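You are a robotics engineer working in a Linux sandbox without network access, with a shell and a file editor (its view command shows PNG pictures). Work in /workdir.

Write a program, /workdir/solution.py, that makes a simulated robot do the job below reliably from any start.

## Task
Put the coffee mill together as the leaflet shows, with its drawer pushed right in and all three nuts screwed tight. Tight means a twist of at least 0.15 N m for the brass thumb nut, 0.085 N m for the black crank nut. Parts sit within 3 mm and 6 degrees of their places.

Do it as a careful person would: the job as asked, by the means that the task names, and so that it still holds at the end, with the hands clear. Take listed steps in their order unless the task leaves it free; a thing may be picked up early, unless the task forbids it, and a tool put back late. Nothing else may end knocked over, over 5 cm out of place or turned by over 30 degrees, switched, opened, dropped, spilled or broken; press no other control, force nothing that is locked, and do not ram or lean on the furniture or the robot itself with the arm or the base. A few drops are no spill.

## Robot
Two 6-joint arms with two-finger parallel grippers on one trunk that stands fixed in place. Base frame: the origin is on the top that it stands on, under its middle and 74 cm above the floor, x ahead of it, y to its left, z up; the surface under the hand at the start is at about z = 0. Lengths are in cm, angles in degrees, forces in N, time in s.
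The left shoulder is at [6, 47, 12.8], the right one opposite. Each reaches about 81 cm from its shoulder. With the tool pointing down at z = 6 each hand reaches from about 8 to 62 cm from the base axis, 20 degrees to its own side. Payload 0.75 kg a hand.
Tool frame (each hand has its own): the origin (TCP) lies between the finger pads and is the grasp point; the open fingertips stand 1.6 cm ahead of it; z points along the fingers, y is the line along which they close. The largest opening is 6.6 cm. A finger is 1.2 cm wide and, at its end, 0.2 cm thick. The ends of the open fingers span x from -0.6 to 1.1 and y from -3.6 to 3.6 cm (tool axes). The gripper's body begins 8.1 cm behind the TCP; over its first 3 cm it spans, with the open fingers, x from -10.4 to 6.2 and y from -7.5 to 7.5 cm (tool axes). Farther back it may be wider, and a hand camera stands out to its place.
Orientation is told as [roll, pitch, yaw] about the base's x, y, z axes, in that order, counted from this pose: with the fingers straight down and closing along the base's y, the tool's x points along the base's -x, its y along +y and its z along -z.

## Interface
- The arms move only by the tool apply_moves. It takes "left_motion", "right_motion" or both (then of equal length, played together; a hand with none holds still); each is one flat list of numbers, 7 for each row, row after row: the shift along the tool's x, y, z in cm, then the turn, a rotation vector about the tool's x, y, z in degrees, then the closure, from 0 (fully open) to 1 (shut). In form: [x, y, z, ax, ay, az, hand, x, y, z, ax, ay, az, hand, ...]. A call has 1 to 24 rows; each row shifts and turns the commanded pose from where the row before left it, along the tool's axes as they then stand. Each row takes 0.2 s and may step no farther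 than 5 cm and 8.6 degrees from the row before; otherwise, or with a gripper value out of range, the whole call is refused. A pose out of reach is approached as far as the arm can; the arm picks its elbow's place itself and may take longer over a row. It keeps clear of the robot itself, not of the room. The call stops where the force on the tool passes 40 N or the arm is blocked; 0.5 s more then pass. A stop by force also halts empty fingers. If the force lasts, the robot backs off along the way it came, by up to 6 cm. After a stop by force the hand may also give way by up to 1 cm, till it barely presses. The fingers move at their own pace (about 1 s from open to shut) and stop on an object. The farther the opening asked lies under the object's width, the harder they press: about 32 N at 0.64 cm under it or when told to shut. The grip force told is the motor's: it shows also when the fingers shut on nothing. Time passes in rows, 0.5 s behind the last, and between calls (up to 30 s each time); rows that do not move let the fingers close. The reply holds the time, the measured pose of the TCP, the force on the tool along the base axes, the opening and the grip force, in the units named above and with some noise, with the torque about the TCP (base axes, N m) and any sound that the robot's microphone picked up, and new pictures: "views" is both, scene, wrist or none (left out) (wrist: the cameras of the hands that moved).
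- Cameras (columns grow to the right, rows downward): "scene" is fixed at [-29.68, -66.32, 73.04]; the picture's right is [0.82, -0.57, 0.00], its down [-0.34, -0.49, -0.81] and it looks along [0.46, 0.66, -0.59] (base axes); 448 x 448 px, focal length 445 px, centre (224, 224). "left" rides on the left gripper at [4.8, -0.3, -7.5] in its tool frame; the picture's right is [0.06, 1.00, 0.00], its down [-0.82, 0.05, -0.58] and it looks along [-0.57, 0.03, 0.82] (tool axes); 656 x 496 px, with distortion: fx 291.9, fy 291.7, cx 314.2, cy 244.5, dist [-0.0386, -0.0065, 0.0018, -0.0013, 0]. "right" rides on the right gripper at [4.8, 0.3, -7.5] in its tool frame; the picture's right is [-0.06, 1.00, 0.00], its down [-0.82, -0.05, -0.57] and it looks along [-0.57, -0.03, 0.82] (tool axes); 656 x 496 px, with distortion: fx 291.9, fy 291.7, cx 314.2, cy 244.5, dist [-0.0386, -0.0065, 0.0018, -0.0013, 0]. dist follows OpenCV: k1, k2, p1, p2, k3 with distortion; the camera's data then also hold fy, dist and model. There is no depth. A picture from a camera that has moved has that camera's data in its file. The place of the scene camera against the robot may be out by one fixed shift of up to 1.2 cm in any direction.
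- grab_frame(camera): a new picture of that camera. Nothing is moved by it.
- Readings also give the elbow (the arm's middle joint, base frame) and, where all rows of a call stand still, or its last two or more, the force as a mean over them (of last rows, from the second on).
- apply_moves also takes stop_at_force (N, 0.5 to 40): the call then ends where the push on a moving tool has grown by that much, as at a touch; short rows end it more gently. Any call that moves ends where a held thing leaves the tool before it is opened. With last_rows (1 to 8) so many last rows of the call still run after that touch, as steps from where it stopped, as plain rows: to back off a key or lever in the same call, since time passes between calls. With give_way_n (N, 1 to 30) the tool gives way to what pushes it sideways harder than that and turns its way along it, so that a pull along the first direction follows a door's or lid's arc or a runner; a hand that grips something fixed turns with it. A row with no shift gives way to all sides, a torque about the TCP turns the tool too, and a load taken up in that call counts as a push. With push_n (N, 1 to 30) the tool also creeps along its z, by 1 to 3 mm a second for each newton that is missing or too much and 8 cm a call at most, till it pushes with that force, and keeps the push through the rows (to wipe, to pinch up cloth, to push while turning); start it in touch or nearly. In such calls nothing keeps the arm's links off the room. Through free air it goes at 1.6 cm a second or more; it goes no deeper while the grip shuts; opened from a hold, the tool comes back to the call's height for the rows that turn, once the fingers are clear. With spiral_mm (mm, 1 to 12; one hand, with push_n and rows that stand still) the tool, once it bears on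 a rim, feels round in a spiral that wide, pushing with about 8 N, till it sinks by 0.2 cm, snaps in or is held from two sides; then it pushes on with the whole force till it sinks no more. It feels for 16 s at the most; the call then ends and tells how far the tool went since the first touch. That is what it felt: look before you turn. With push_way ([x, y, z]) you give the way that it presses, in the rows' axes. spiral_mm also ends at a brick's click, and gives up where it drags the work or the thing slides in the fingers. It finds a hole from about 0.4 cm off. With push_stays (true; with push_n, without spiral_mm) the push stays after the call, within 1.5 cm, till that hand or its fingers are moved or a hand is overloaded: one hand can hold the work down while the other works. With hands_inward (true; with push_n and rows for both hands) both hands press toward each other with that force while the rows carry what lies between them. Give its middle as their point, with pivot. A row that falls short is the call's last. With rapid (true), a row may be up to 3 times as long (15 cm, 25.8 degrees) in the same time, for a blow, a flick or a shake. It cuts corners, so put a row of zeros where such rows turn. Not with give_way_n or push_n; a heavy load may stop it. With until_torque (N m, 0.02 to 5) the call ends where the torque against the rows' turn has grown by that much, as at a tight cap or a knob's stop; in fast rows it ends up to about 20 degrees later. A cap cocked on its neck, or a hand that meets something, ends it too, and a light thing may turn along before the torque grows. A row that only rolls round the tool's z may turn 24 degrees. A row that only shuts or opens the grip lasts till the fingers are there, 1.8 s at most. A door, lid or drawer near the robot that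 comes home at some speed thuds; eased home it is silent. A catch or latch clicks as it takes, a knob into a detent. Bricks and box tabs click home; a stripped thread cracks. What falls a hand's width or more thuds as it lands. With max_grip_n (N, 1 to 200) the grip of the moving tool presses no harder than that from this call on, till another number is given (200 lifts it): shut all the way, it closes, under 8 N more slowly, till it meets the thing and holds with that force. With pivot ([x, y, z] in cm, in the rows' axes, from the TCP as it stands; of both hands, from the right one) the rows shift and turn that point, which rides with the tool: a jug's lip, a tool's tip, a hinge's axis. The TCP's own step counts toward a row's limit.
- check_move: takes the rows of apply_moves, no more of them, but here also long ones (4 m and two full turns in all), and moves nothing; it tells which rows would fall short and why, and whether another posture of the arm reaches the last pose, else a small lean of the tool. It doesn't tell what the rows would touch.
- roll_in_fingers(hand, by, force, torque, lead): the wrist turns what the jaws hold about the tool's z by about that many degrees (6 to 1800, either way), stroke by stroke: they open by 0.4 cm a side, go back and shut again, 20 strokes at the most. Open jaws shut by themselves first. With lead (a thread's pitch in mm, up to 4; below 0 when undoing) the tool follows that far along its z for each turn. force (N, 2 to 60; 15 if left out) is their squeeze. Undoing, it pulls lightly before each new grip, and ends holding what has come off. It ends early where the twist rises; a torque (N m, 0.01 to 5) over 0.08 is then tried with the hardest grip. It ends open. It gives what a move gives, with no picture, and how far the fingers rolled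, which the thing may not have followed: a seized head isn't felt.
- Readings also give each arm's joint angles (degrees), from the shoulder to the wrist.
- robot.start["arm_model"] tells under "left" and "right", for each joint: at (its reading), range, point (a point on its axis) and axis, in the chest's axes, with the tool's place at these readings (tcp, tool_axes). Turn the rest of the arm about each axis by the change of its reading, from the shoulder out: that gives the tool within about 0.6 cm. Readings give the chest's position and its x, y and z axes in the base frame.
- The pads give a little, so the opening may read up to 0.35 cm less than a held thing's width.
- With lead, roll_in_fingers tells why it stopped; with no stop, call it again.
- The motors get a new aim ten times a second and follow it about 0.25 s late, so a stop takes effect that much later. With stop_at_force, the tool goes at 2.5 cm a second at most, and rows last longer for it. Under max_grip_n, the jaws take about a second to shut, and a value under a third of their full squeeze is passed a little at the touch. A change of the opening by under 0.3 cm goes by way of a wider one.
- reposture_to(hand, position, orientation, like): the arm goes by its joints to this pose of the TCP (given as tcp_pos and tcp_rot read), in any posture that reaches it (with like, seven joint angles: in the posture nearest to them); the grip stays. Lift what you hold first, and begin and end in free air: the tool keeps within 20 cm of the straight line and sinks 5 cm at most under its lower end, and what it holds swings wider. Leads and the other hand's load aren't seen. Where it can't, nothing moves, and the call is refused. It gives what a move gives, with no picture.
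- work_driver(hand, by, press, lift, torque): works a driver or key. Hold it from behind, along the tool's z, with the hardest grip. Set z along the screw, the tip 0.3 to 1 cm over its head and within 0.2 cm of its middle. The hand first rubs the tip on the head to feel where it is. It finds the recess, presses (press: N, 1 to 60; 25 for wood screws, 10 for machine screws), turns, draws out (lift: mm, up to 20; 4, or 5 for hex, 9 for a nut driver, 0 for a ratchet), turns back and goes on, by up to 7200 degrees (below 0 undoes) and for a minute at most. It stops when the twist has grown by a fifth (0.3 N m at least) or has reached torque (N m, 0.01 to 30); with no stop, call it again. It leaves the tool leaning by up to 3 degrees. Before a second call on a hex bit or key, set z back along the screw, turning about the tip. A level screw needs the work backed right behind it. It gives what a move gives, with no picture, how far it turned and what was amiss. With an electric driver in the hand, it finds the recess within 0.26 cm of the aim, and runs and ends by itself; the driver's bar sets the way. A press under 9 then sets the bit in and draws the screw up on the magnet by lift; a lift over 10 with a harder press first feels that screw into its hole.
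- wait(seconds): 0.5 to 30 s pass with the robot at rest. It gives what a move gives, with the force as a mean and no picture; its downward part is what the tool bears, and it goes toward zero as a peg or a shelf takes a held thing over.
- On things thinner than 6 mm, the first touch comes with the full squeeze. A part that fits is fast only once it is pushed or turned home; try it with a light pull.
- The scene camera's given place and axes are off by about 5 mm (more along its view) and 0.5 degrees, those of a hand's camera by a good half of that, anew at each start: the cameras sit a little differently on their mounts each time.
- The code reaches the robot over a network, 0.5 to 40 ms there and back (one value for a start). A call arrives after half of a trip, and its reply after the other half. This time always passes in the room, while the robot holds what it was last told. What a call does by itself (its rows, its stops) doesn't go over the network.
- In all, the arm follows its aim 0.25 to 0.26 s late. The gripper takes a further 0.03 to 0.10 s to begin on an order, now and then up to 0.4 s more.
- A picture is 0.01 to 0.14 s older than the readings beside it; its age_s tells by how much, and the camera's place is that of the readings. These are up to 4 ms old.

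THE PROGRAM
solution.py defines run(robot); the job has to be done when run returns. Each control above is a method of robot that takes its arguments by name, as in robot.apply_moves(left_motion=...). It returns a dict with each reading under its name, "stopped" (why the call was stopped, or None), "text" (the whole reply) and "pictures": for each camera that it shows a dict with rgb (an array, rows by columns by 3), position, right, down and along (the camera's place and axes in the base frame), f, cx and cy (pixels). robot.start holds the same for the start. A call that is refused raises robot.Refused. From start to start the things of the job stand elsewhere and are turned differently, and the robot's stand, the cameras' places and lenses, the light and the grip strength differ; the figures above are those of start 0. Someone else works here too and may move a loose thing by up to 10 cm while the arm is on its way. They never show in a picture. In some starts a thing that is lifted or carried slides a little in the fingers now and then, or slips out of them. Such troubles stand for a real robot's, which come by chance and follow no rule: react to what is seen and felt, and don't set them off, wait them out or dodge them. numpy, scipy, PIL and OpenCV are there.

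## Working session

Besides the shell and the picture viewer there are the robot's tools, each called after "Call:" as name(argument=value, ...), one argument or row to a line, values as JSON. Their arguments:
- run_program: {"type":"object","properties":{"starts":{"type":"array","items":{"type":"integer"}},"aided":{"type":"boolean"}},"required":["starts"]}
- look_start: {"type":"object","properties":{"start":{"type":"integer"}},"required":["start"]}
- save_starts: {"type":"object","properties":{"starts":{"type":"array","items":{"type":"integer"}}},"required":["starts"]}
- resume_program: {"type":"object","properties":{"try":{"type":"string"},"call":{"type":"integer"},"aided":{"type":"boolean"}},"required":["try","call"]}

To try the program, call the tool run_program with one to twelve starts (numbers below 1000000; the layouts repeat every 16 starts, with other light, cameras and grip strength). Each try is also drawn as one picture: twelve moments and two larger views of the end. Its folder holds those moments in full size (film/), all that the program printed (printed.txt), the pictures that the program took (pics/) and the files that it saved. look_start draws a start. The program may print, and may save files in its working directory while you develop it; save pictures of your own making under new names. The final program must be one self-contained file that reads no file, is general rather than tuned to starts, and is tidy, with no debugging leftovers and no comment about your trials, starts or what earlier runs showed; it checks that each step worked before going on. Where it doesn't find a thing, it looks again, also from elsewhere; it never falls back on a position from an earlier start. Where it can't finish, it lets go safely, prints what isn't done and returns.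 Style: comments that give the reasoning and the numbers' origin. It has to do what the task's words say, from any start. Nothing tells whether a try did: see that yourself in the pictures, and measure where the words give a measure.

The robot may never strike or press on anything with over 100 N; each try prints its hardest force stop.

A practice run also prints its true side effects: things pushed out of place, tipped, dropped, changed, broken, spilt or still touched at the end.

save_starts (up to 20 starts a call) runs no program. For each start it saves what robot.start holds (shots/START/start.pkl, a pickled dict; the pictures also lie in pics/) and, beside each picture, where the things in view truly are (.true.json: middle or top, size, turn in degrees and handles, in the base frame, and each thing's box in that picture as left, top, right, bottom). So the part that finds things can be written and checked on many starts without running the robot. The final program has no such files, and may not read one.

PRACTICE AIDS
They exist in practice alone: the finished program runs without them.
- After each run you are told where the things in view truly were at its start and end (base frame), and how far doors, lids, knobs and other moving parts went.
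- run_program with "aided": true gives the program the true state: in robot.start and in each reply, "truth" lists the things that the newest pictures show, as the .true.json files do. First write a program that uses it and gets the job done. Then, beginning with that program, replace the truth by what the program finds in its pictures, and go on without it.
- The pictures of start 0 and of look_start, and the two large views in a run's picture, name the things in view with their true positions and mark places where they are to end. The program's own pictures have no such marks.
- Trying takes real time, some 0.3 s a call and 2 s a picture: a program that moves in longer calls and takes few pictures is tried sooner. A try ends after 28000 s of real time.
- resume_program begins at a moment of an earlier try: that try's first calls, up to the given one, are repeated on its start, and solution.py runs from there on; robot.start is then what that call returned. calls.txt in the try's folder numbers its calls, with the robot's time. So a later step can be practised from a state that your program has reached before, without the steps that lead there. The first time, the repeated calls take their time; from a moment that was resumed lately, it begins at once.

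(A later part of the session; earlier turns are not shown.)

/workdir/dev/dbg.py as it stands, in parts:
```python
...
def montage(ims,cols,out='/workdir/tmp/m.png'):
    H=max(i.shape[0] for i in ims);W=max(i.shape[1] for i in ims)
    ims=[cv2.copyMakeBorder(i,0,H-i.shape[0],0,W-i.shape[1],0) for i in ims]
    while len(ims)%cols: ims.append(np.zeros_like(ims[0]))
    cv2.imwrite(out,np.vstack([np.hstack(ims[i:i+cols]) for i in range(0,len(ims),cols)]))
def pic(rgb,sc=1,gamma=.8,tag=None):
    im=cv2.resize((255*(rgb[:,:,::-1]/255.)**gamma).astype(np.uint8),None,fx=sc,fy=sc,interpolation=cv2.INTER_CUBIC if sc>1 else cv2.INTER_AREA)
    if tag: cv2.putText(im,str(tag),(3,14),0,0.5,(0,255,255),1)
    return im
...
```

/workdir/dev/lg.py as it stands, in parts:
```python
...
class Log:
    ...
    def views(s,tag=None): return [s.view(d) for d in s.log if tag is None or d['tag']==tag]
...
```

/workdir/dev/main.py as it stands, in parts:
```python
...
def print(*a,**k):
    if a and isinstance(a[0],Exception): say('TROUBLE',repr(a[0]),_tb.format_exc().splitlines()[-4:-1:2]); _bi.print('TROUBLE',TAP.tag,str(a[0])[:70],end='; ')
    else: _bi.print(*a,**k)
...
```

```bash
cd /workdir; cat src/c_arm.py
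```

```text
# ------------------------------------------------------------------------------------------ the arms

OPEN = 6.6  # the largest opening
FINGERTIP = 1.58  # ahead of the TCP


class FingerEdges:
    """The edges of the open fingers that the hand's own camera sees, as measured in its pictures."""

    def __init__(self, width):
        lines = np.array([[(0.8, 0, 1.576), (-0.02, 0, 1.576), (0, -1, 0)],  # from, to, outward
                          [(0.882, 0.21, 1.5), (1.767, 2.224, -3), (1, 0, 0)],
                          [(-0.196, 0.018, 1.394), (-2.341, 0.618, -4.5), (-1, -1, 0)],
                          [(0.93, 0.76, -4.31), (0.779, 0.637, -3.416), (-1, 0, 0)]])
        lines[:, :2, 1] += width / 2
        start, end, self.outward = np.repeat(np.concatenate([lines, lines * [1, -1, 1]]), 24, axis=0).swapaxes(0, 1)
        self.points = start + (end - start) * np.tile((np.arange(24) + 0.5) / 24, 8)[:, None]
        self.tangents = unit(end - start)

    def outline(self, pose, others=()):
        return np.arange(len(self.points)), np.ones(len(self.points), bool)


def finger_solids(width):
    """Both fingers, slightly too thick, for what they hide from the camera."""
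    blade = capped(rect(-3.16, 2.46, 0.74, 3.36, -6.5), rect(-0.19, 0.96, -0.06, 0.24, 1.64))
    bulge = np.array([(1.85, -3.7), (2.3, -4), (2.75, -4.6), (2.85, -5.3), (2.6, -6), (3.2, -7.2), (0, -7.2), (0, -3.7)])
    root = capped(*(np.insert(bulge, 1, y, axis=1) for y in (0.55, 2.6)))
    one = [loft + [0, width / 2, 0] for loft in (blade, root)]
    return Shape(*one, *((loft * [1, -1, 1])[:, ::-1] for loft in one), pitch=9)


def hand_boxes(width):
    """Boxes (low corner, high corner) round the hand in tool axes, measured in the other hand's pictures."""
    y = width / 2
    finger = np.array([[(-0.45, y, 0.8), (1.05, y + 0.55, 1.6)], [(-0.75, y, 0), (1.2, y + 0.9, 0.8)],
                       [(-1.6, y + 0.15, -2.3), (1.65, y + 1.8, 0)], [(-2.9, y + 0.4, -8.1), (2.9, y + 2.7, -2.3)]])
    body = np.array([[(-2.4, -7.5, -10.5), (2.4, 7.5, -8.1)],  # the rail
                     [(-3.5, -3, -11), (6.2, 3, -8.1)],  # the links that drive the fingers
                     [(3.3, -2.1, -8.1), (6.2, 2.1, -6.9)],  # the camera
                     [(-10.6, -2.4, -14.5), (-3, 2.4, -9.6)],  # the housing that stands out
                     [(-3.3, -3.3, -23.5), (3.3, 3.3, -10.5)]])  # the wrist
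    return np.concatenate([finger, np.sort(finger * [1, -1, 1], axis=1), body])


def box_distance(boxes, points):
    """The least distance from the boxes to the points; below 0 where a point is inside."""
    if not len(points):
        return 99.0
    beyond = np.abs(points[:, None] - boxes.mean(1)) - (boxes[:, 1] - boxes[:, 0]) / 2
    return float((norm(np.maximum(beyond, 0), axis=-1) + np.minimum(beyond.max(-1), 0)).min())


def lowest(boxes, pose):
    """The height of the boxes' lowest corner."""
    return (boxes * pose[2, :3]).min(1).sum(1).min() + pose[2, 3]


def distance_to(cloud, boxes, pose, enough):
    """The least distance from boxes to a cloud (a k-d tree), but no more than enough."""
    middles, radii = apply(pose, boxes.mean(1)), norm(boxes[:, 1] - boxes[:, 0], axis=1) / 2
    back = inv(pose)
    for k in np.flatnonzero(cloud.query(middles, distance_upper_bound=radii.max() + enough)[0] < radii + enough):
        near = cloud.data[cloud.query_ball_point(middles[k], radii[k] + max(enough, 0))]
        enough = min(enough, box_distance(boxes[k:k + 1], apply(back, near)))
    return enough


class Trouble(Exception):
    """A step did not work; it may be worth another try."""


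class Arm:
    """One arm.  Its methods take and give true poses: its readings, corrected by `errors`."""

    JOINTS = [0, 1, 3, 4, 5, 6]  # of the seven readings, the third is no joint

    def __init__(self, robot, name):
        self.robot, self.name, start = robot, name, robot.start
        model, chest = start["arm_model"][name], np.array(start["chest position"])
        self.zero, self.limits, self.hinges, axes = (np.array(model[key], float)[self.JOINTS]
                                                     for key in ("at", "range", "point", "axis"))
        self.hinges, self.axes = self.hinges + chest, unit(axes)
        self.spins = np.zeros((6, 4, 4))  # each joint's turn is the exponential of this matrix times its angle
        self.spins[:, :3, :3] = np.cross(np.eye(3), self.axes[:, None])
        self.spins[:, :3, 3] = np.cross(self.hinges, self.axes)
        left, _, right = np.linalg.svd(np.transpose(model["tool_axes"]))
        self.zero_tool = frame(model["tcp"] + chest, left @ right)
        self.side = np.sign(self.hinges[0, 1])
        self.errors = np.zeros(9)  # what to add to the six joint readings, and a shift of the whole arm
        self.lead = np.zeros(6)  # how far each joint's aim lies ahead of the joint
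        self.closure = 0.0
        self.held = self.grasp = None  # the part in the hand, and its pose in tool axes
        self.read(start)

        # The camera sits some millimetres off its told place.  The open fingers show by how much.
        view = View(start["pictures"][name])
        self.told_mount = inv(self.reading) @ view.told

        def mount(x):
            return frame(x[:3]) @ self.told_mount @ frame(turn=x[3:])

        edges = FingerEdges(self.width)
        fit = best_fit(lambda: [Outline(view, edges, lambda x: inv(mount(x)), step=dark_inside)],
                       0.4 * np.vstack([np.zeros(6), np.eye(6)[:2], -np.eye(6)[:2]]), [0.3] * 3 + [0.2] * 3,
                       (14, 8, 5, 3, 2, 1, 0.7), enough=0.85)
        self.mount, self.mount_score = mount(fit.x), fit.score

    # Kinematics

    def chain(self, joints):
        """The tool's pose as it would be read at these joint angles, its Jacobian, and the joints' places."""
        angles = np.radians(joints - self.zero)[:, None, None]
        turns = np.eye(4) + np.sin(angles) * self.spins + (1 - np.cos(angles)) * self.spins @ self.spins
        links = np.array(list(itertools.accumulate(turns, np.matmul)))
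        places = (links[:, :3, :3] @ self.hinges[..., None])[..., 0] + links[:, :3, 3]
        axes = (links[:, :3, :3] @ self.axes[..., None])[..., 0]
        pose = links[-1] @ self.zero_tool
        return pose, np.vstack([np.radians(np.cross(axes, pose[:3, 3] - places)).T, axes.T]), places

    def unchain(self, pose, joints):
        """Joint angles for a pose as it would be read, by Newton's method; None if it is out of reach."""
        joints = np.array(joints, float)
        for _ in range(14):
            here, slopes, _ = self.chain(joints)
            left = gap(pose, here)
            if np.abs(left).max() < 2e-3:
                return joints
            step = np.linalg.solve(slopes.T @ slopes + 1e-6 * np.eye(6), slopes.T @ left)
            joints += step * min(1, 45 / np.abs(step).max())
        return None

    def refined(self, pose, joints):
        """Joint angles from the reading of the tool's pose, which is finer than their own."""
        finer = self.unchain(pose, joints)
        return joints if finer is None else finer

    def tool_at(self, joints, errors=None):
        errors = self.errors if errors is None else errors
        return frame(errors[6:]) @ self.chain(joints + errors[:6])[0]

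    def joints_for(self, pose, near=None):
        """Joint readings for a true pose; None where the arm can't or shouldn't go.

        A new plan (near: None) leaves 3 degrees more to spare, for the corrections that will follow.
        """
        spare = 3 if near is None else 0
        if near is None:  # elbow up, facing the pose, and rolled about right
            near = np.array([bearing(self.hinges[0], pose[:2, 3]) * self.axes[0, 2], 10, 80, 0, 90, 0])
            here, slopes, _ = self.chain(near)
            near[5] = np.clip(gap(pose, here)[3:] @ slopes[3:, 5], -145, 145)
        joints = self.unchain(frame(-self.errors[6:]) @ pose, near + self.errors[:6])
        if joints is None:
            return None
        joints -= self.errors[:6]
        joints[5] = near[5] + wrap(joints[5] - near[5]) if abs(near[5]) < 150 else wrap(joints[5])
        # Furniture stands close by: leaning back, the right arm meets it at 25 degrees, the left at 32.
        # An elbow (straight at 11 degrees) or a wrist within 10 degrees of straight is near a singularity.
        low = np.maximum(self.limits[:, 0] + 2, [-180, -27 - 3 * self.side, 21, -100, 10 if near[4] > 0 else -180, -180])
        high = np.minimum(self.limits[:, 1] - 2, [180, 180, 180, 100, 180 if near[4] > 0 else -10, 180])
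        fits = (joints > np.minimum(low + spare, near - 0.3)) & (joints < np.maximum(high - spare, near + 0.3))
        return joints if fits.all() else None

    @property
    def tool(self):
        return self.tool_at(self.joints)

    @property
    def wound(self):
        """The last joint's angle, counted about the tool's z: the way that tightens a nut."""
        return self.joints[5] * np.sign(self.axes[5] @ self.zero_tool[:3, 2])

    def read(self, reply):
        roll, pitch, yaw = map(rot, np.diag(reply[self.name + "_tcp_rot"]))
        self.reading = frame(reply[self.name + "_tcp_pos"], yaw @ pitch @ roll @ FINGERS_DOWN)
        self.joints = self.refined(self.reading, np.array(reply[self.name + "_joint angles"])[self.JOINTS])
        self.width, self.squeeze = reply[self.name + "_width"], reply[self.name + "_finger_force"]
        self.force = np.array(reply[self.name + "_wrist_force"])
        self.torque = np.array(reply[self.name + "_ft_torque"])

    def look(self):
        view = View(self.robot.grab_frame(camera=self.name)["pictures"][self.name])
        view.arm, view.joints = self, self.refined(view.told @ inv(self.told_mount), self.joints)
        view.pose = self.tool_at(view.joints) @ self.mount
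        view.fingers = [(finger_solids(self.width), inv(self.mount))]
        return view

    # Motion

    def slack(self):
        """How far a joint's aim must lead before friction lets it move; the shoulder's grows with reach."""
        reach = norm(self.reading[:2, 3] - self.hinges[0, :2])
        return np.array([0.12, 0.2 + 0.012 * reach, 0.45, 0.12, 0.27, 0.13])

    def rows(self, path):
        """The steps (shift and turn) from each of a list of joint angles to the next."""
        poses = [self.chain(joints)[0] for joints in path]
        return [gap(inv(a) @ b, np.eye(4)) for a, b in zip(poses, poses[1:])]

    def motion(self, rows):
        return {self.name + "_motion": [float(value) for row in rows for value in (*row, self.closure)]}

    def allows(self, path):
        """Asks the robot whether it would follow a path; near its own body it would swerve."""
        path = np.array([self.joints, *path])
        along = np.r_[0, np.cumsum(np.abs(np.diff(path, axis=0)).max(1) + 1e-6)]
        even = np.column_stack([np.interp(np.linspace(0, along[-1], 25), along, joint) for joint in path.T])
        return "short" not in self.robot.check_move(**self.motion(self.rows(even)))["text"]

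    def play(self, rows, **options):
        """Plays rows with the present closure.  Returns why they stopped, or None."""
        for first in range(0, len(rows), 24):
            self.reply = self.robot.apply_moves(**self.motion(rows[first:first + 24]), **options)
            self.read(self.reply)
            if self.reply["stopped"] or "out of reach" in self.reply["text"]:
                self.lead = np.zeros(6)  # a stop sets the aim to where the arm is
                if "robot's body" in self.reply["text"]:
                    self.back_off()
                return self.reply["stopped"] or f"the {self.name} arm falls short of its way"
        return None

    def back_off(self):
        """Leaves the mast or the arm's foot: right at its own body, the robot takes no way but straight out."""
        here = self.reading[:3, 3]
        away = unit(min(here * [1, 1, 0], (here - self.hinges[0]) * [1, 1, 0], key=norm))
        row = np.r_[self.reading[:3, :3].T @ (1.2 * away + 0.4 * UP), 0, 0, 0]
        self.read(self.robot.apply_moves(**self.motion([row, np.zeros(6)])))

    def follow(self, path, pace=1.0, wiggle=0.0):
        """Goes through a list of joint angles, with each joint's aim leading by what friction takes.

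        The last joint may wiggle to and fro meanwhile, by so many degrees, once in eight rows.
        """
        before, slack = self.joints, self.slack()
        aims, last = [before + self.lead], before
        for joints in path:
            # Rows of 3 cm and 7 degrees at a pace of 1.  Joints that are there already get no lead.
            sizes = np.abs(self.rows(np.linspace(last, joints, 5))).reshape(4, 2, 3)
            count = int(np.ceil(4 * (norm(sizes, axis=2) / [3, 7]).max() / pace))
            way = np.clip((joints - last) / 0.06, -1, 1)
            aims += list(np.linspace(last, joints, max(count, 1) + 1)[1:] + slack * way)
            last = joints
        aims = np.array(aims)
        aims[:, 5] += wiggle * np.sin(np.linspace(0, 2 * np.pi * (len(aims) // 8), len(aims)))
        stopped = self.play(self.rows([*aims, aims[-1]]))  # the last row lets the arm come to rest
        if not stopped:
            # A joint that has moved trails by just the slack, one that hasn't by no more than that.
            # Each call's aim scatters by some 0.1 degrees, so a short move is not believed in full.
            self.lead, moved = aims[-1] - self.joints, self.joints - before
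            slack, sure = self.slack(), np.clip(np.abs(moved) / 0.1 - 0.5, 0, 1)
            trail = sure * slack * np.where(way == 0, np.sign(moved), np.sign(way))
            trail += (1 - sure) * np.clip(self.lead, -slack, slack)
            self.lead += (trail - self.lead) * min(1, 0.6 + np.abs(moved).max() / 10)
        return stopped

    def line(self, start, end, joints):
        """Joint angles along a straight line, from joints (at start) on; None if it leaves the reach."""
        size, path = gap(end, start), [joints]
        for share in np.linspace(0, 1, 2 + int(max(norm(size[:3]) / 2.9, norm(size[3:]) / 6.9)))[1:]:
            path.append(self.joints_for(between(start, end, share), path[-1]))
            if path[-1] is None:
                return None
        return path[1:]

    def slide(self, goal, **options):
        """Goes straight to a pose.  Returns why it stopped, or None."""
        path = self.line(self.tool, goal, self.joints)
        if path is None:
            raise Trouble(f"the {self.name} arm can't go straight to {goal[:3, 3].round(1)}")
        return self.follow(path, **options)

    def glide(self, goal, until, step=0.3, back=UP):
        """Nears goal along a line, till a distance is left, in steps that each correct the last.

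        Joints that keep moving one way trail steadily, so this ends within about 0.5 mm of the line;
        correcting on the spot makes them reverse, and is out by up to 3 mm.  False if it is held up.
        """
        missed, left = [], (self.tool - goal)[:3, 3] @ back
        while left > until + 0.1:
            before, stride = left, (left - until) / np.ceil((left - until) / step)
            if self.slide(frame(back * (left - stride)) @ goal, pace=0.5):
                return False
            left = (self.tool - goal)[:3, 3] @ back
            missed = missed + [stride - before + left] if before - left < 0.4 * stride else []
            if len(missed) > 1 and left < until + 0.25:  # as good as there, and perhaps in touch
                break
            if len(missed) > 1 and sum(missed) > 0.55:  # friction alone can swallow up to 0.5 cm
                return False
        return True

    def press(self, force, distance=0.0, turn=0.0, **options):
        """Creeps down, for about a distance at most, till it pushes with a force; it may turn its load meanwhile."""
        tool, joints = self.tool, self.joints
        down = inv(self.reading)[:3, :3] @ -UP
        rows = [np.zeros(6)] * int(np.clip(4 + distance / 0.2, 4, 24))  # it creeps about 0.2 cm in a row
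        if turn:
            axis, path = frame((tool @ self.grasp)[:3, 3]), [joints]
            for angle in np.linspace(0, turn, 23)[1:]:
                step = self.joints_for(axis @ flat(0, 0, angle) @ inv(axis) @ tool, path[-1])
                path.append(path[-1] if step is None else step)
            rows = self.rows(path) + rows[:2]
        self.play(rows, push_n=force, push_way=down.tolist(), **options)
        self.lead = np.zeros(6) if self.reply["stopped"] else self.slack() * np.clip((self.joints - joints) / 0.3, -1, 1)

    def roll(self, angle, advance=0.0, **options):
        """Turns the last joint alone, after a small advance along the fingers.  Returns why it stopped, or None."""
        count = max(1, int(np.ceil(abs(angle) / 22)))
        rows = [np.array([0, 0, advance, 0, 0, 0])] * bool(advance) + [np.array([0, 0, 0, 0, 0, angle / count])] * count
        return self.play(rows + [np.zeros(6)], **options)

    def grip(self, width, force=200):
        """Opens or shuts the fingers toward a width.  A force of 200 sets no limit."""
        self.closure = float(np.clip(1 - width / OPEN, 0, 1))
        return self.play([np.zeros(6)], max_grip_n=force)

    # Keeping clear

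    def clearance(self, pose, cloud, width=None, enough=3.0):
        """The hand's least distance to a cloud and, but for the fingertips, to the table."""
        boxes = hand_boxes(self.width if width is None else width)
        return distance_to(cloud, boxes, pose, min(enough, lowest(boxes[boxes[:, 0, 2] < 0], pose)))

    def room(self, path, cloud):
        """The least distance that hand, load and forearm keep along a path, up to 2 cm."""
        least = 2.0
        for start, end in zip(path, path[1:]):
            for joints in np.linspace(start, end, 1 + int(np.ceil(np.abs(end - start).max() / 3))):
                pose, _, places = self.chain(joints + self.errors[:6])
                pose = frame(self.errors[6:]) @ pose
                forearm = cloud.query(np.linspace(places[2], places[4], 6), distance_upper_bound=6)[0].min()
                least = self.clearance(pose, cloud, enough=min(least, pose[2, 3] - 1.6, forearm - 4))  # 8 cm wide
                if self.held:
                    load, where = self.held.shape.bounds[None], pose @ self.grasp
                    least = distance_to(cloud, load, where, min(least, lowest(load, where)))
                if least < 0.4:
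                    return least
        return least

    def rest_pose(self):
        """Well to the arm's own side, clear of the other arm's work."""
        return hand_pose((31.5, 41 * self.side, 21), -14 * self.side)

    def rise(self, pose, joints):
        """Joint angles straight above a pose, every 3 cm, as far as the arm reaches."""
        steps = [joints]
        while len(steps) < 8 and steps[-1] is not None:
            steps.append(self.joints_for(raised(pose, 3 * len(steps)), steps[-1]))
        return [step for step in steps if step is not None]

    def route(self, goal, cloud, near=None):
        """A clear path to goal: straight up, across in the joints' own arcs, straight down; or None."""
        joints = self.joints_for(goal, near)
        if joints is None:
            return None
        ups, downs = self.rise(self.tool, self.joints), self.rise(goal, joints)
        rooms = [[self.room([step, step], cloud) for step in steps] for steps in (ups, downs)]
        vias = [[]] + [[self.joints_for(hand_pose((23, 27 * self.side, z), -50 * self.side))] for z in (18, 27)]
        # Low ways are short and gentle on what may fall: each 3 cm of height must gain 0.5 cm of room.
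        choices = itertools.product(range(len(ups)), range(len(downs)), range(3))
        best, merit, refusals = None, -np.inf, 0
        for cost, up, down, via in sorted((max(up, down) / 4 + (up + down) / 8 + via, up, down, via)
                                          for up, down, via in choices):
            needed = max(0.4, merit + cost)
            if min(rooms[0][up], rooms[1][down]) > needed and refusals < 4:
                room = self.room([ups[up], *vias[via], downs[down]], cloud)
                path = ups[1:up + 1] + vias[via] + downs[down::-1]
                if room > needed and self.allows(path):
                    best, merit = path, room - cost
                elif room > needed:
                    refusals += 1
        return best

    def travel(self, goal, cloud, path=None, near=None):
        path = path or self.route(goal, cloud, near)
        if path is None:
            raise Trouble(f"the {self.name} arm has no clear way to {goal[:3, 3].round(1)}")
        stopped = self.follow(path)
        if stopped:
            raise Trouble(stopped)

    def viewpoint(self, target, distance, yaw, lean=0.0, above=22):
        """The tool pose that shows a target at a distance, so many degrees above the picture's middle."""
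        pose = hand_pose((0, 0, 0), yaw, lean)
        spot = distance * np.array([0, -np.sin(np.radians(above)), np.cos(np.radians(above))])
        return frame(np.asarray(target) - apply(pose @ self.mount, spot)) @ pose
```

```bash
cd /workdir/dev; cat ck.py lg.py; cat harness.py main.py; python ck.py 031s34: 031s43: 031s45: 031s48: 031s49: 031s50: 031s51: 031s52: 031s53: 031s54: 031s55: 031s56:
```

```text
from lg import *
names='case leaflet hopper drawer block spindle cover crank burr collar cnut bush tnut tnut'.split()
for a in sys.argv[1:]:
    run,n=a.split(':'); run=run.replace('s','_start')
    n=n or min(int(f.split('_')[-1][:-4]) for f in glob.glob(f'/workdir/runs/{run}/ck_*.pkl'))
    ck=pickle.load(open(f'/workdir/runs/{run}/ck_{n}.pkl','rb')); st=ck['state']
    T=layout(int(run.split('start')[1])%16)
    key=dict(hopper='iron hopper',block='spindle block',crank='steel crank',burr='ring burr',cnut='crank nut',tnut='thumb nut')
    def f(k,p):
        if p is None: return k+':NONE'
        d=min([norm((q-p)[:2,3]) for kk,q in T if kk==key.get(k,k)],default=-1)
        return '%s(%.1f %.1f y%.0f)d%.1f'%(k,*p[:2,3],yaw_of(p),d) if d>1.2 or d<0 else ''
    print(run,ck['label'],*filter(None,[f(k,s['pose']) for k,s in zip(names,st[3:])]))
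import sys,os; sys.path.insert(0,'/workdir/dev')
from dbg import *
import fake
os.system('cd /workdir; cat src/[a-z]_*.py > tmp/sol_%d.py'%os.getpid()); S=fake.load('/workdir/tmp/sol_%d.py'%os.getpid()); os.remove('/workdir/tmp/sol_%d.py'%os.getpid())
globals().update({k:v for k,v in vars(S).items() if k[0]!='_'})
class R: pass
class Log:
    def __init__(s,run):
        D=s.D=pickle.load(open(f'/workdir/runs/{run}/log.pkl','rb')); r=R(); r.start=D['start']; s.arms={n:Arm(r,n) for n in('left','right')}; s.calls=D.get('calls'); s.log=D['log']
    def view(s,d):
        if isinstance(d,int): d=[e for e in s.log if e['n']==d][0]
        p=dict(d['pic']); a=s.arms[d['name']]
        if p['rgb'].ndim<3: p['rgb']=cv2.imdecode(p['rgb'],1)
        a.joints,a.width,a.errors=d['joints'],d['width'],d['errors']; a.mount=d.get('mount',a.mount); a.robot=R(); a.robot.grab_frame=lambda camera:{'pictures':{camera:p}}
        v=a.look(); v.tag,v.n,v.truth,v.d=d['tag'],d.get('n'),d['truth'],d; return v
    def views(s,tag=None): return [s.view(d) for d in s.log if tag is None or d['tag']==tag]
SH={'spindle block':BLOCK,'spindle':SPINDLE,'drawer':DRAWER,'ring burr':BURR,'iron hopper':HOPPER,'bush':BUSH,'cover':COVER,'collar':COLLAR,'steel crank':CRANK,'thumb nut':THUMB_NUT,'crank nut':CRANK_NUT,'leaflet':LEAFLET,'case':CASE}
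def true_pose(t):
    k=[k for k in SH if k in t['name']][0]; x,y,z=t['centre']; yaw=t['yaw']
    if k=='drawer': return k,flat(x,y,yaw+90)@flat(-4,0)
    if k=='steel crank': return k,flat(x,y,yaw)@flat(-1.1,0)
    if k=='leaflet': return k,flat(x,y,yaw+90)@flat(-9.65,0)
    return k,flat(x,y,yaw+90*(k=='case'),.7*(k=='spindle'))
def crop(v,shape,pose,size=400,pad=16,gamma=.65,tag=None):
    u=v.pixels(apply(inv(v.pose)@pose,shape.corners)); lo,hi=np.clip(u.min(0)-pad,0,[655,495]).astype(int),np.clip(u.max(0)+pad,0,[656,496]).astype(int)
    if (hi-lo).min()<5: return np.zeros((9,9,3),np.uint8)
    return pic(v.rgb[lo[1]:hi[1],lo[0]:hi[0]],size/(hi-lo).max(),gamma,tag)
def target(v):
    key={'hopper':'iron hopper','crank':'steel crank'}.get(v.tag,v.tag)
    P=[p for p in map(true_pose,v.truth) if p[0]==key]
    return min(P,key=lambda p:norm((p[1]-v.pose)[:3,3])) if P else (None,None)

import glob
def layout(n):
    T={}
    for f in glob.glob(f'/workdir/shots/{n}/**/*.true.json',recursive=True):
        d=json.load(open(f)); d=d if isinstance(d,list) else next(v for v in d.values() if isinstance(v,list))
        for t in d: T[t['name']+(str(t['centre']) if 'thumb' in t['name'] else '')]=t
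    return [true_pose(t) for t in T.values()]


# ---- development harness (never part of the final program)
import pickle as _pk, json as _js, os as _os, time as _tm, builtins as _bi, traceback as _tb
np.set_printoptions(precision=2,suppress=True,linewidth=220)
class Tap:
    def __init__(s,robot,start,n=0):
        s.robot,s.start,s.n,s.Refused=robot,start,n,robot.Refused; s.calls=[]; s.cap=1e9; s.views=[]; s.tag=''; s.truth={}; s.t=0; s.note(robot.start)
    def note(s,o):
        s.last=o; s.t=o.get('t',s.t)
        for t in o.get('truth') or []: s.truth[t['name']]=t
    def __getattr__(s,name):
        f=getattr(s.robot,name)
        def call(**k):
            if s.t>getattr(s,'cap',1e9) or s.n>2600: raise RuntimeError('time cap')
            o=f(**k); s.n+=1; s.note(o); s.calls.append((s.n,name,s.tag,k,{a:b for a,b in o.items() if a not in('pictures',)}))
            if o.get('stopped'): say('STOP',o['stopped'][:150])
            return o
        return call
TAP=None
def say(*a):
    with open('trace.txt','a') as f: _bi.print('[%d %.0f]'%(TAP.n,TAP.t),*[('%.3f'%x if isinstance(x,float) else x) for x in a],file=f)
_look=Arm.look
def _rec(a):
    v=_look(a); p=dict(TAP.last['pictures'][a.name]); p['rgb']=(cv2.imencode('.png',p['rgb']) if TAP.tag=='survey' else cv2.imencode('.jpg',p['rgb'],[cv2.IMWRITE_JPEG_QUALITY,98,cv2.IMWRITE_JPEG_SAMPLING_FACTOR,cv2.IMWRITE_JPEG_SAMPLING_FACTOR_444]))[1]; v.n=TAP.n
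    TAP.views.append(dict(n=TAP.n,name=a.name,pic=p,tag=TAP.tag,joints=v.joints,width=a.width,truth=TAP.last.get('truth'),errors=a.errors,mount=a.mount,pose=v.pose,held=a.held and a.held.name,grasp=a.grasp)); return v
Arm.look=_rec
def _plain(v,things):
    if isinstance(v,Thing): return ('@thing',things.index(v))
    if isinstance(v,dict): return ('@dict',[(_plain(k,things),_plain(x,things)) for k,x in v.items()])
    if isinstance(v,list): return ('@list',[_plain(x,things) for x in v])
    if v is None or isinstance(v,(int,float,str,np.ndarray,np.generic,tuple)): return v
    raise TypeError
def _unplain(v,things):
    if isinstance(v,tuple) and v and isinstance(v[0],str):
        if v[0]=='@thing': return things[v[1]]
        if v[0]=='@dict': return {_unplain(k,things):_unplain(x,things) for k,x in v[1]}
        if v[0]=='@list': return [_unplain(x,things) for x in v[1]]
    return v
def _objects(c): things=[c.case,c.leaflet,*c.loose]; return things,[c,*c.arms,*things]
def checkpoint(c,label):
    things,objs=_objects(c); state=[]
    for o in objs:
        d={}
        for k,v in vars(o).items():
            if k in('reply','level','period','colour','robot','arms') or (o in things and k not in('pose','home')): continue
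            try: d[k]=_plain(v,things)
            except (TypeError,ValueError): pass
        state.append(d)
    _pk.dump(dict(start=TAP.start,state=state,n=TAP.n,label=label),open('ck_%d.pkl'%TAP.n,'wb')); say('CHECKPOINT',label)
def begin(robot,Class):
    """returns the cell, and the checkpoint's label if this is a resumed try"""
    global TAP
    ck=None
    if robot.start.get('t',0)>0 or 'arm_model' not in robot.start: ck=_pk.load(open(open('/workdir/tmp/resume.txt').read().strip(),'rb'))
    TAP=Tap(robot,ck['start'] if ck else robot.start,ck['n'] if ck else 0); c=Class(TAP)
    if ck:
        things,objs=_objects(c)
        for o,d in zip(objs,ck['state']): vars(o).update({k:_unplain(v,things) for k,v in d.items()})
        if 'left_tcp_pos' in robot.start:
            for a in c.arms: a.read(robot.start)
    return c,ck and ck['label']
def finish():
    b=_pk.dumps(dict(log=TAP.views,calls=TAP.calls,start=TAP.start,fits=getattr(TAP,'fits',[])))
    open('log.pkl','wb').write(b)
_fit=Fit.__init__
def _fit2(s,outlines,x,sigma,blurs):
    _fit(s,outlines,x,sigma,blurs)
    if TAP and getattr(outlines[0].view,'n',0) and TAP.tag!='survey':
        TAP.fits.append([(o.view.n,NAMES.get(id(o.shape),'?'),s.score,(o.at+o.across*o.shift(s.x)[:,None]).astype(np.float16),o.hits(s.x),s.x) for o in outlines])
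Fit.__init__=_fit2
NAMES={id(v):k for k,v in list(globals().items()) if isinstance(v,Shape)}
def _show(r):
    if isinstance(r,Fit): return 'fit %.2f/%d%s %s'%(r.score,r.count,' w%.2f'%r.worth if hasattr(r,'worth') else '',r.x[:6])
    if isinstance(r,np.ndarray) and r.shape==(4,4): return '(%.2f %.2f %.2f y%.1f t%.1f)'%(*r[:3,3],yaw_of(r if r[2,2]>0 else r@frame(turn=FINGERS_DOWN)),min(tilt_of(r),180-tilt_of(r)))
    if isinstance(r,(Arm,Thing)): return r.name
    if isinstance(r,(tuple,list)): return ' '.join(_show(x) for x in r[:6])
    if isinstance(r,float): return '%.2f'%r
    return '' if isinstance(r,(View,cKDTree)) else str(r)[:60]
def watch(C,name,extra=None,args=True):
    if not hasattr(C,name): return
    f=getattr(C,name)
    def g(s,*a,**k):
        r=f(s,*a,**k); say(name,_show(a) if args else '','->',_show(r),*(extra(s,r,*a,**k) if extra else ())); return r
    setattr(C,name,g)
def _true(name):
    t=[t for t in TAP.last.get('truth') or TAP.truth.values() if name.split()[-1] in t['name'] and name.split()[0] in t['name'] and (name!='hopper' or 'iron' in t['name']) and (name!='crank' or 'steel' in t['name']) and (name!='spindle' or 'steel' in t['name'])]
    if name=='thumb nut': t=sorted(t,key=lambda x:min(norm(np.array(x['centre'])-a.tool[:3,3]) for a in TAP.cell.arms))[:1]
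    return ['TRUE %s y%d t%d z%s'%(x['centre'][:2],x['yaw'],x['tilt'],x['foot_top_z'][0]) for x in t]
watch(Search,'judge',lambda s,r,t,g:() if TAP.tag=='survey' else ()) if 0 else None
watch(Handling,'spot',lambda s,r,a,t:(_show(t.pose),'%.2f'%TAP.fits[-1][0][2] if TAP.fits else '',*_true(t.name)))
watch(Handling,'reach_for',args=False)
watch(Handling,'seek',lambda s,r,t:(_show(t.pose),*_true(t.name)))
watch(Handling,'check_load',lambda s,r,a,v:('w%.2f'%a.width,'grasp',a.grasp[:3,3],*_true(a.held.name)),args=False)
def _txt(r): return [l.replace('the commanded pose is now the measured one','') for l in r['text'].splitlines() if not l.startswith(('left','right','chest','t:'))]
watch(Arm,'glide',lambda a,r,g,*x,**k:(x[:2],gap(a.tool,g),'F',a.force.round(),*(_true(a.held.name) if a.held else ())),args=False)
watch(Arm,'press',lambda a,r,*x,**k:(k,_show(a.tool),'F',a.force.round(),*(_true(a.held.name) if a.held else ()),_txt(a.reply)),args=False)
watch(Assembly,'sight',lambda s,r,a,**k:('%.2f'%TAP.fits[-1][0][2],*_true('case')),args=False)
watch(Assembly,'line_up',args=False)
watch(Assembly,'inspect',lambda s,r,v,c,p,*x:(p.name,_show(r.pose),*_true(p.name)),args=False)
watch(Assembly,'room_for_drawer',lambda s,r,a:(_show(s.case.pose),))
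watch(Assembly,'move_case',lambda s,r,g:(_show(s.case.pose),*_true('case')))
watch(Assembly,'drawer_gap',lambda s,r,a:(*_true('drawer'),*_true('case')))
watch(Assembly,'put_down')
watch(Assembly,'check_seat')
watch(Assembly,'find_case',lambda s,r:(_show(s.case.pose),*_true('case')))
_run=run
def print(*a,**k):
    if a and isinstance(a[0],Exception): say('TROUBLE',repr(a[0]),_tb.format_exc().splitlines()[-4:-1:2]); _bi.print('TROUBLE',TAP.tag,str(a[0])[:70],end='; ')
    else: _bi.print(*a,**k)
def run(robot):
    global Assembly
    cfg=_js.load(open('/workdir/tmp/dev.json')); Class=Assembly; c,label=begin(robot,Assembly); TAP.fits=[]; TAP.cell=c; t0=_tm.process_time()
    cfg.update(cfg.get(_os.getcwd().split('start')[-1],{})); TAP.cap=cfg.get('cap',1e9)
    steps=c.steps(); names=[n for n,_ in steps]
    steps=[(n,f) for n,f in steps[names.index(label)+1 if label else 0:names.index(cfg.get('until',names[-1]))+1] if not any(n.startswith(s) for s in cfg.get('skip',()))]
    def tagged(name,f):
        def g():
            TAP.tag=name; f(); say('DONE',name,'cpu %.0f'%(_tm.process_time()-t0)); checkpoint(c,name)
        return g
    c.steps=lambda:[(n,tagged(n,f)) for n,f in steps]
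    Assembly=lambda robot:c
    try: _run(robot); _bi.print('t %.0f'%TAP.t)
    except Exception as e:
        say(_tb.format_exc()); _bi.print('FAILED',TAP.tag,repr(e)[:150])
    finally: Assembly=Class; finish()
031_start34 survey leaflet(28.2 -25.0 y-12)d4.0 block(4.2 23.6 y67)d-1.0 collar(53.3 -39.2 y9)d30.8 tnut(-2.4 -23.4 y-0)d19.7
031_start43 survey case(18.5 2.0 y0)d-1.0 block(5.1 30.8 y85)d-1.0 crank:NONE
031_start45 survey cnut(4.2 -27.7 y1)d-1.0
031_start48 survey case(19.2 2.0 y0)d-1.0 block(2.2 29.5 y11)d-1.0
031_start49 survey case(18.5 2.3 y-0)d-1.0 block(1.2 29.1 y24)d-1.0 burr(11.2 34.6 y-0)d-1.0
031_start50 survey block(3.9 23.6 y68)d-1.0 tnut(-2.5 -23.4 y2)d19.9
031_start51 survey hopper(28.3 20.8 y110)d1.3 drawer(-0.3 19.7 y-2)d1.2 block(5.0 32.1 y61)d1.5 spindle(5.0 32.1 y61)d1.5 burr(15.1 27.0 y-2)d1.5
031_start52 survey case(18.6 2.1 y1)d-1.0 block(4.4 27.2 y66)d-1.0
031_start53 survey case(18.1 2.2 y1)d-1.0
031_start54 survey case(18.5 1.8 y-1)d-1.0 block(-0.8 29.5 y74)d-1.0 spindle(-0.8 29.5 y74)d-1.0 tnut:NONE
031_start55 survey case(18.3 -2.8 y1)d-1.0 leaflet(32.0 -32.2 y0)d1.3 block(-1.7 24.6 y9)d-1.0
031_start56 survey case(18.6 -2.9 y-0)d-1.0 block(1.0 21.8 y27)d-1.0
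```

```bash
cd /workdir; cat src/b_vis.py; sed -n 1,30p src/a_geo.py; ls runs | tail -30; du -sh runs
```

```text
# ------------------------------------------------------------------------------------------ pictures

class View:
    """A hand camera's picture.  pose is the camera's best known place; fingers is what they hide."""

    def __init__(self, picture):
        self.rgb = picture["rgb"]
        self.height, self.width = self.rgb.shape[:2]
        self.focal = float(picture["f"]), float(picture["fy"])
        self.centre = float(picture["cx"]), float(picture["cy"])
        self.lens = [float(k) for k in picture["dist"]]
        left, _, right = np.linalg.svd(np.column_stack([picture[axis] for axis in ("right", "down", "along")]))
        self.told = self.pose = frame(picture["position"], left @ right)
        self.smooth = cv2.GaussianBlur(self.rgb.astype(np.float32), (0, 0), 0.7)
        self.fingers = ()

    def pixels(self, points):
        """Where points, given in the camera's axes, show."""
        depth = np.maximum(points[..., 2], 0.3)
        x, y = points[..., 0] / depth, points[..., 1] / depth
        r2 = np.minimum(x * x + y * y, 2.6)  # past the picture's corner the lens formula folds back
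        k1, k2, p1, p2 = self.lens[:4]
        gain = 1 + k1 * r2 + k2 * r2 * r2
        bent = [x * gain + 2 * p1 * x * y + p2 * (r2 + 2 * x * x), y * gain + 2 * p2 * x * y + p1 * (r2 + 2 * y * y)]
        return np.stack([bent[k] * self.focal[k] + self.centre[k] for k in (0, 1)], -1)

    def within(self, pixels, margin=3):
        u, v = pixels[..., 0], pixels[..., 1]
        return (u > margin) & (u < self.width - 1 - margin) & (v > margin) & (v < self.height - 1 - margin)

    def sample(self, pixels, image=None):
        pixels = pixels.astype(np.float32)
        return cv2.remap(self.smooth if image is None else image, pixels[..., 0], pixels[..., 1], cv2.INTER_LINEAR,
                         borderMode=cv2.BORDER_REPLICATE)

    def cover(self, shape, pose):
        """The pixels that a shape covers (pose: in the camera's axes)."""
        mask = np.zeros((self.height, self.width), np.uint8)
        points = apply(pose, shape.corners)
        ahead = (points[shape.triangles, 2] > 0.3).all(1)
        for triangle in np.round(self.pixels(points)[shape.triangles[ahead]]).astype(np.int32):
            cv2.fillConvexPoly(mask, triangle, 1)
        return mask


# How well a step from one colour (inside) to another (outside) suits an edge.  Logarithms make that
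# independent of the light; the 12 keeps the grain of dark pixels from counting.

def any_step(inside, outside):
    return norm(np.log((inside + 12) / (outside + 12)), axis=-1)


def dark_inside(inside, outside):
    return np.log((outside + 12) / (inside + 12)).mean(-1)


def wood_inside(inside, outside):
    step = np.log((inside + 12) / (outside + 12))
    return 2 * np.maximum(step[..., 0] - step[..., 1], 0) + 0.3 * norm(step, axis=-1)


class Outline:
    """A shape's edges against those of a picture.  pose(x) is its place in the camera's axes."""

    def __init__(self, view, shape, pose, others=(), step=any_step, keep=None):
        self.view, self.shape, self.pose, self.step, self.keep = view, shape, pose, step, keep
        self.others, self.drawn = (*view.fingers, *others), None

    def search(self, x, reach):
        """Notes the four strongest edges of the picture within reach pixels across each sample."""
        shape, view, pose = self.shape, self.view, self.pose(x)
        if self.drawn is None or norm(gap(pose, self.drawn) / [1, 1, 1, 10, 10, 10]) > 0.1:
            self.drawn, self.visible = pose, shape.outline(pose, self.others)
        index, rim = self.visible
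        at, ahead, out = (view.pixels(apply(pose, shape.points[index] + 0.01 * way))
                          for way in (0, shape.tangents[index], shape.outward[index]))
        along = unit(ahead - at)
        across = along[:, ::-1] * [1, -1]
        across *= np.where(((out - at) * across).sum(1) < 0, -1, 1)[:, None]
        wanted = np.flatnonzero(view.within(at) & (self.keep(shape.points[index]) if self.keep else True))
        cells = np.round(at[wanted] / 2.5) @ [1, 4096]  # closer samples would only repeat the same pixels
        wanted = wanted[np.unique(cells, return_index=True)[1]]
        self.index, self.at, self.across, along, rim = (a[wanted] for a in (index, at, across, along, rim))
        self.offsets = self.strengths = np.zeros((0, 4))
        if not len(wanted):
            return
        steps = np.arange(-reach - 3, reach + 3.1)
        lines = self.at[:, None] + steps[:, None] * self.across[:, None]
        colour = sum(view.sample(lines + side * along[:, None]) for side in (-1.5, 0, 1.5)) / 3
        slope = norm(colour[:, 2:] - colour[:, :-2], axis=-1)
        before, peak, after = slope[:, :-2], slope[:, 1:-1], slope[:, 2:]
        inside, outside = colour[:, :-4], colour[:, 4:]
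        strength = np.where(rim[:, None], self.step(inside, outside), any_step(inside, outside))
        is_edge = (peak > before) & (peak >= after) & (peak > 4) & view.within(lines[:, 2:-2], 2)
        strength = np.maximum(strength - 0.06, 0) * is_edge  # wood grain and noise stay under 6 %
        offset = steps[2:-2] + is_edge * 0.5 * (before - after) / np.minimum(before - 2 * peak + after, -1e-6)
        best = np.argsort(-strength, axis=1)[:, :4]
        self.offsets = np.take_along_axis(offset, best, 1)
        self.strengths = np.take_along_axis(strength / (strength + 0.25), best, 1)

    def shift(self, x):
        """How far, in pixels across the edge, each sample has gone since the search."""
        return ((self.view.pixels(apply(self.pose(x), self.shape.points[self.index])) - self.at) * self.across).sum(1)

    def hits(self, x, within=1.2):
        return ((np.abs(self.offsets - self.shift(x)[:, None]) < within) & (self.strengths > 0.1)).any(1)

    def match(self, x):
        """How much edge lies right on the outline, per sample; finer than a count of hits."""
        self.search(x, 3)
        return (self.strengths * np.exp(-2 * self.offsets ** 2)).max(1).sum() / (len(self.index) + 5)


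class Fit:
    """Lays outlines on their pictures' edges, starting from x, with a prior of 0 and spread sigma.

    Each round pulls the samples toward the edges within its blur (pixels).  score is the share of
    the samples that end on an edge, count their number, and cov the covariance of x.
    """

    def __init__(self, outlines, x, sigma, blurs):
        x, prior = np.array(x, float), 1 / np.square(np.array(sigma, float))
        for blur in blurs:
            for outline in outlines:
                outline.search(x, int(2.5 * blur + 2))
            slopes = np.column_stack([np.concatenate([o.shift(x + nudge) for o in outlines]) / 1e-3
                                      for nudge in 1e-3 * np.eye(len(x))])
            offsets = np.concatenate([o.offsets for o in outlines])
            strengths = np.concatenate([o.strengths for o in outlines])
            step = np.zeros(len(x))
            for width in blur * np.linspace(1, 0.65, 8):
                pull = strengths * np.exp(-0.5 * ((offsets - (slopes @ step)[:, None]) / width) ** 2)
                total = pull.sum(1)
                aim = (pull * offsets).sum(1) / (total + 1e-9)
                weight = total / (total + 0.25) / (4 * width ** 2)  # neighbours err alike: four count as one
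                normal = (slopes * weight[:, None]).T @ slopes + np.diag(prior)
                step = np.linalg.solve(normal, slopes.T @ (weight * aim) - prior * x)
            x += step
        hits = np.concatenate([o.hits(x) for o in outlines])
        self.outlines, self.x, self.cov = outlines, x, inv(normal)
        self.count, self.score = len(hits), hits.sum() / (len(hits) + 5)


def best_fit(make_outlines, starts, sigma, blurs, enough=1.0):
    """The best of the fits from several starting points."""
    best = None
    for start in starts:
        fit = Fit(make_outlines(), start, sigma, blurs)
        if best is None or fit.score > best.score:
            best = fit
        if best.score >= enough:
            break
    return best


"""Put the coffee mill together with two soft arms and their hand cameras.

The arms' readings are some degrees and millimetres off, and the parts fit to within a millimetre.
So every part is placed by sight: the outlines of the mill and of the held part are fitted in one and
the same picture, which gives the one's place against the other whatever the arm's errors are.

Units are cm, degrees and N.  A pose is a 4 x 4 matrix.
"""
import itertools
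from collections import namedtuple

import cv2
import numpy as np
from scipy.spatial import cKDTree


# ------------------------------------------------------------------------------------------ geometry

inv = np.linalg.inv
norm = np.linalg.norm


def unit(v):
    v = np.asarray(v, float)
    return v / (norm(v, axis=-1, keepdims=True) + 1e-12)


def rot(vector):
    return cv2.Rodrigues(np.radians(np.asarray(vector, float)))[0]

026_start20
026_start21
026_start23
026_start26
026_start27
026_start29
026_start31
027_start26
028_start26
029_start42
030_start34
030_start35
030_start36
030_start39
030_start41
030_start42
030_start43
030_start45
031_start34
031_start43
031_start45
031_start48
031_start49
031_start50
031_start51
031_start52
031_start53
031_start54
031_start55
031_start56
1.6G	runs
```

```bash
cd /workdir/dev; cat dbg.py | head -60; cat > t46.py <<'E'
from lg import *
L=Log(sys.argv[1].replace('s','_start')); V=L.views('survey')
print(len(V))
montage([pic(v.rgb,.5,.8,str(v.n)+v.arm.name[0]) for v in V],5) 
E
python t46.py 031s34
```

```text
import pickle,cv2,numpy as np,json
np.set_printoptions(precision=2,suppress=True,linewidth=200)
def montage(ims,cols,out='/workdir/tmp/m.png'):
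    H=max(i.shape[0] for i in ims);W=max(i.shape[1] for i in ims)
    ims=[cv2.copyMakeBorder(i,0,H-i.shape[0],0,W-i.shape[1],0) for i in ims]
    while len(ims)%cols: ims.append(np.zeros_like(ims[0]))
    cv2.imwrite(out,np.vstack([np.hstack(ims[i:i+cols]) for i in range(0,len(ims),cols)]))
def pic(rgb,sc=1,gamma=.8,tag=None):
    im=cv2.resize((255*(rgb[:,:,::-1]/255.)**gamma).astype(np.uint8),None,fx=sc,fy=sc,interpolation=cv2.INTER_CUBIC if sc>1 else cv2.INTER_AREA)
    if tag: cv2.putText(im,str(tag),(3,14),0,0.5,(0,255,255),1)
    return im
def dots(im,uv,col,sc):
    for p in uv:
        if np.all(np.abs(p)<3000): cv2.circle(im,tuple(np.round(((p+0.5)*sc-0.5)*4).astype(int)),2 if sc<2 else 4,col,-1,cv2.LINE_AA,2)
def overlay(fits,size=None,sc=1,tag=None,view=None,pad=14):
    """size: crop round the outlines and scale to that many pixels"""
    os=[(o,f.x) for f in fits for o in f.outlines]; view=view or os[0][0].view; os=[(o,x) for o,x in os if o.view is view]
    now=[o.at+o.across*o.shift(x)[:,None] for o,x in os]; u=np.concatenate(now)
    if size and len(u): lo,hi=np.maximum(u.min(0)-pad,0),np.minimum(u.max(0)+pad,[656,496]); sc=min(5,size/(hi-lo).max())
    im=pic(view.rgb,sc)
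    for (o,x),p in zip(os,now):
        h=o.hits(x); dots(im,p[h],(0,255,255),sc); dots(im,p[~h],(255,0,255),sc)
    if size and len(u): im=im[int(lo[1]*sc):int(hi[1]*sc),int(lo[0]*sc):int(hi[0]*sc)].copy()
    if tag: cv2.putText(im,str(tag),(3,14),0,0.45,(255,255,255),1)
    return im
18
```

View /workdir/tmp/m.png

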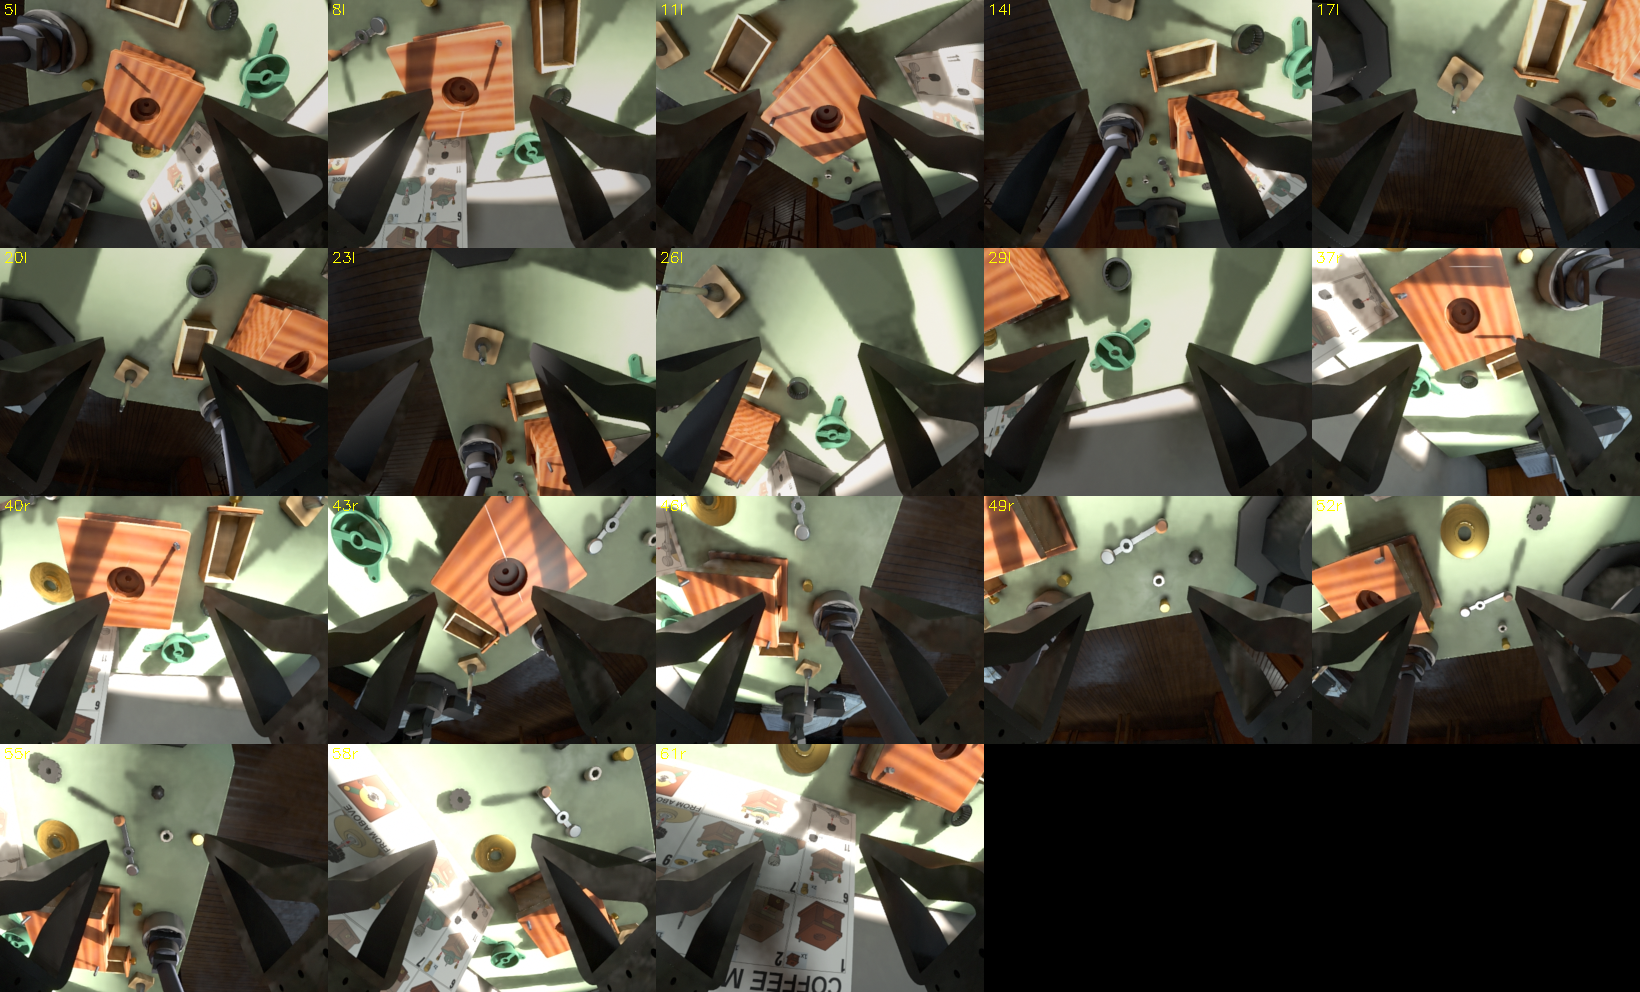

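```bash
cd /workdir; ls -la runs/*/log.pkl | awk '{print $5, $9}' | sed 's/runs\///; s/\/log.pkl//' | tr '\n' ';'; echo; grep -l "survey" dev/t*.py; cat runs/031_start34/printed.txt | head -40
```

```text
31355918 004_start0;31355771 004_start2;242779 006_start0;242779 006_start2;12364617 007_start3;11758365 008_start3;20180627 009_start0;20180775 009_start5;20180629 009_start8;37798532 010_start2;31927762 010_start8;9085848 011_start8;10384494 013_start0;11551506 013_start1;10515829 013_start2;10009522 013_start4;13405125 014_start0;7611324 015_start0;8288872 016_start0;19617374 017_start0;11945876 017_start1;19667556 017_start4;36049193 018_start0;14797783 018_start1;37368553 018_start6;22258617 020_start2;39220518 020_start3;28792329 020_start7;16751803 021_start1;28870396 022_start4;29452511 022_start5;26051655 022_start9;24457068 024_start11;24115198 024_start12;23338654 024_start13;23273067 024_start14;22875074 024_start4;24571834 024_start9;33966875 025_start11;31189873 025_start13;12399555 025_start15;31594722 026_start20;27426180 026_start27;32819767 030_start42;10131644 031_start34;10243740 031_start43;9950335 031_start45;10133639 031_start48;10825375 031_start49;9931445 031_start50;10409803 031_start51;9829132 031_start52;9902394 031_start53;9652627 031_start54;9719933 031_start55;9867124 031_start56;
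dev/t17.py
dev/t26.py
dev/t42.py
dev/t46.py
The mill is put together.
t 58
```

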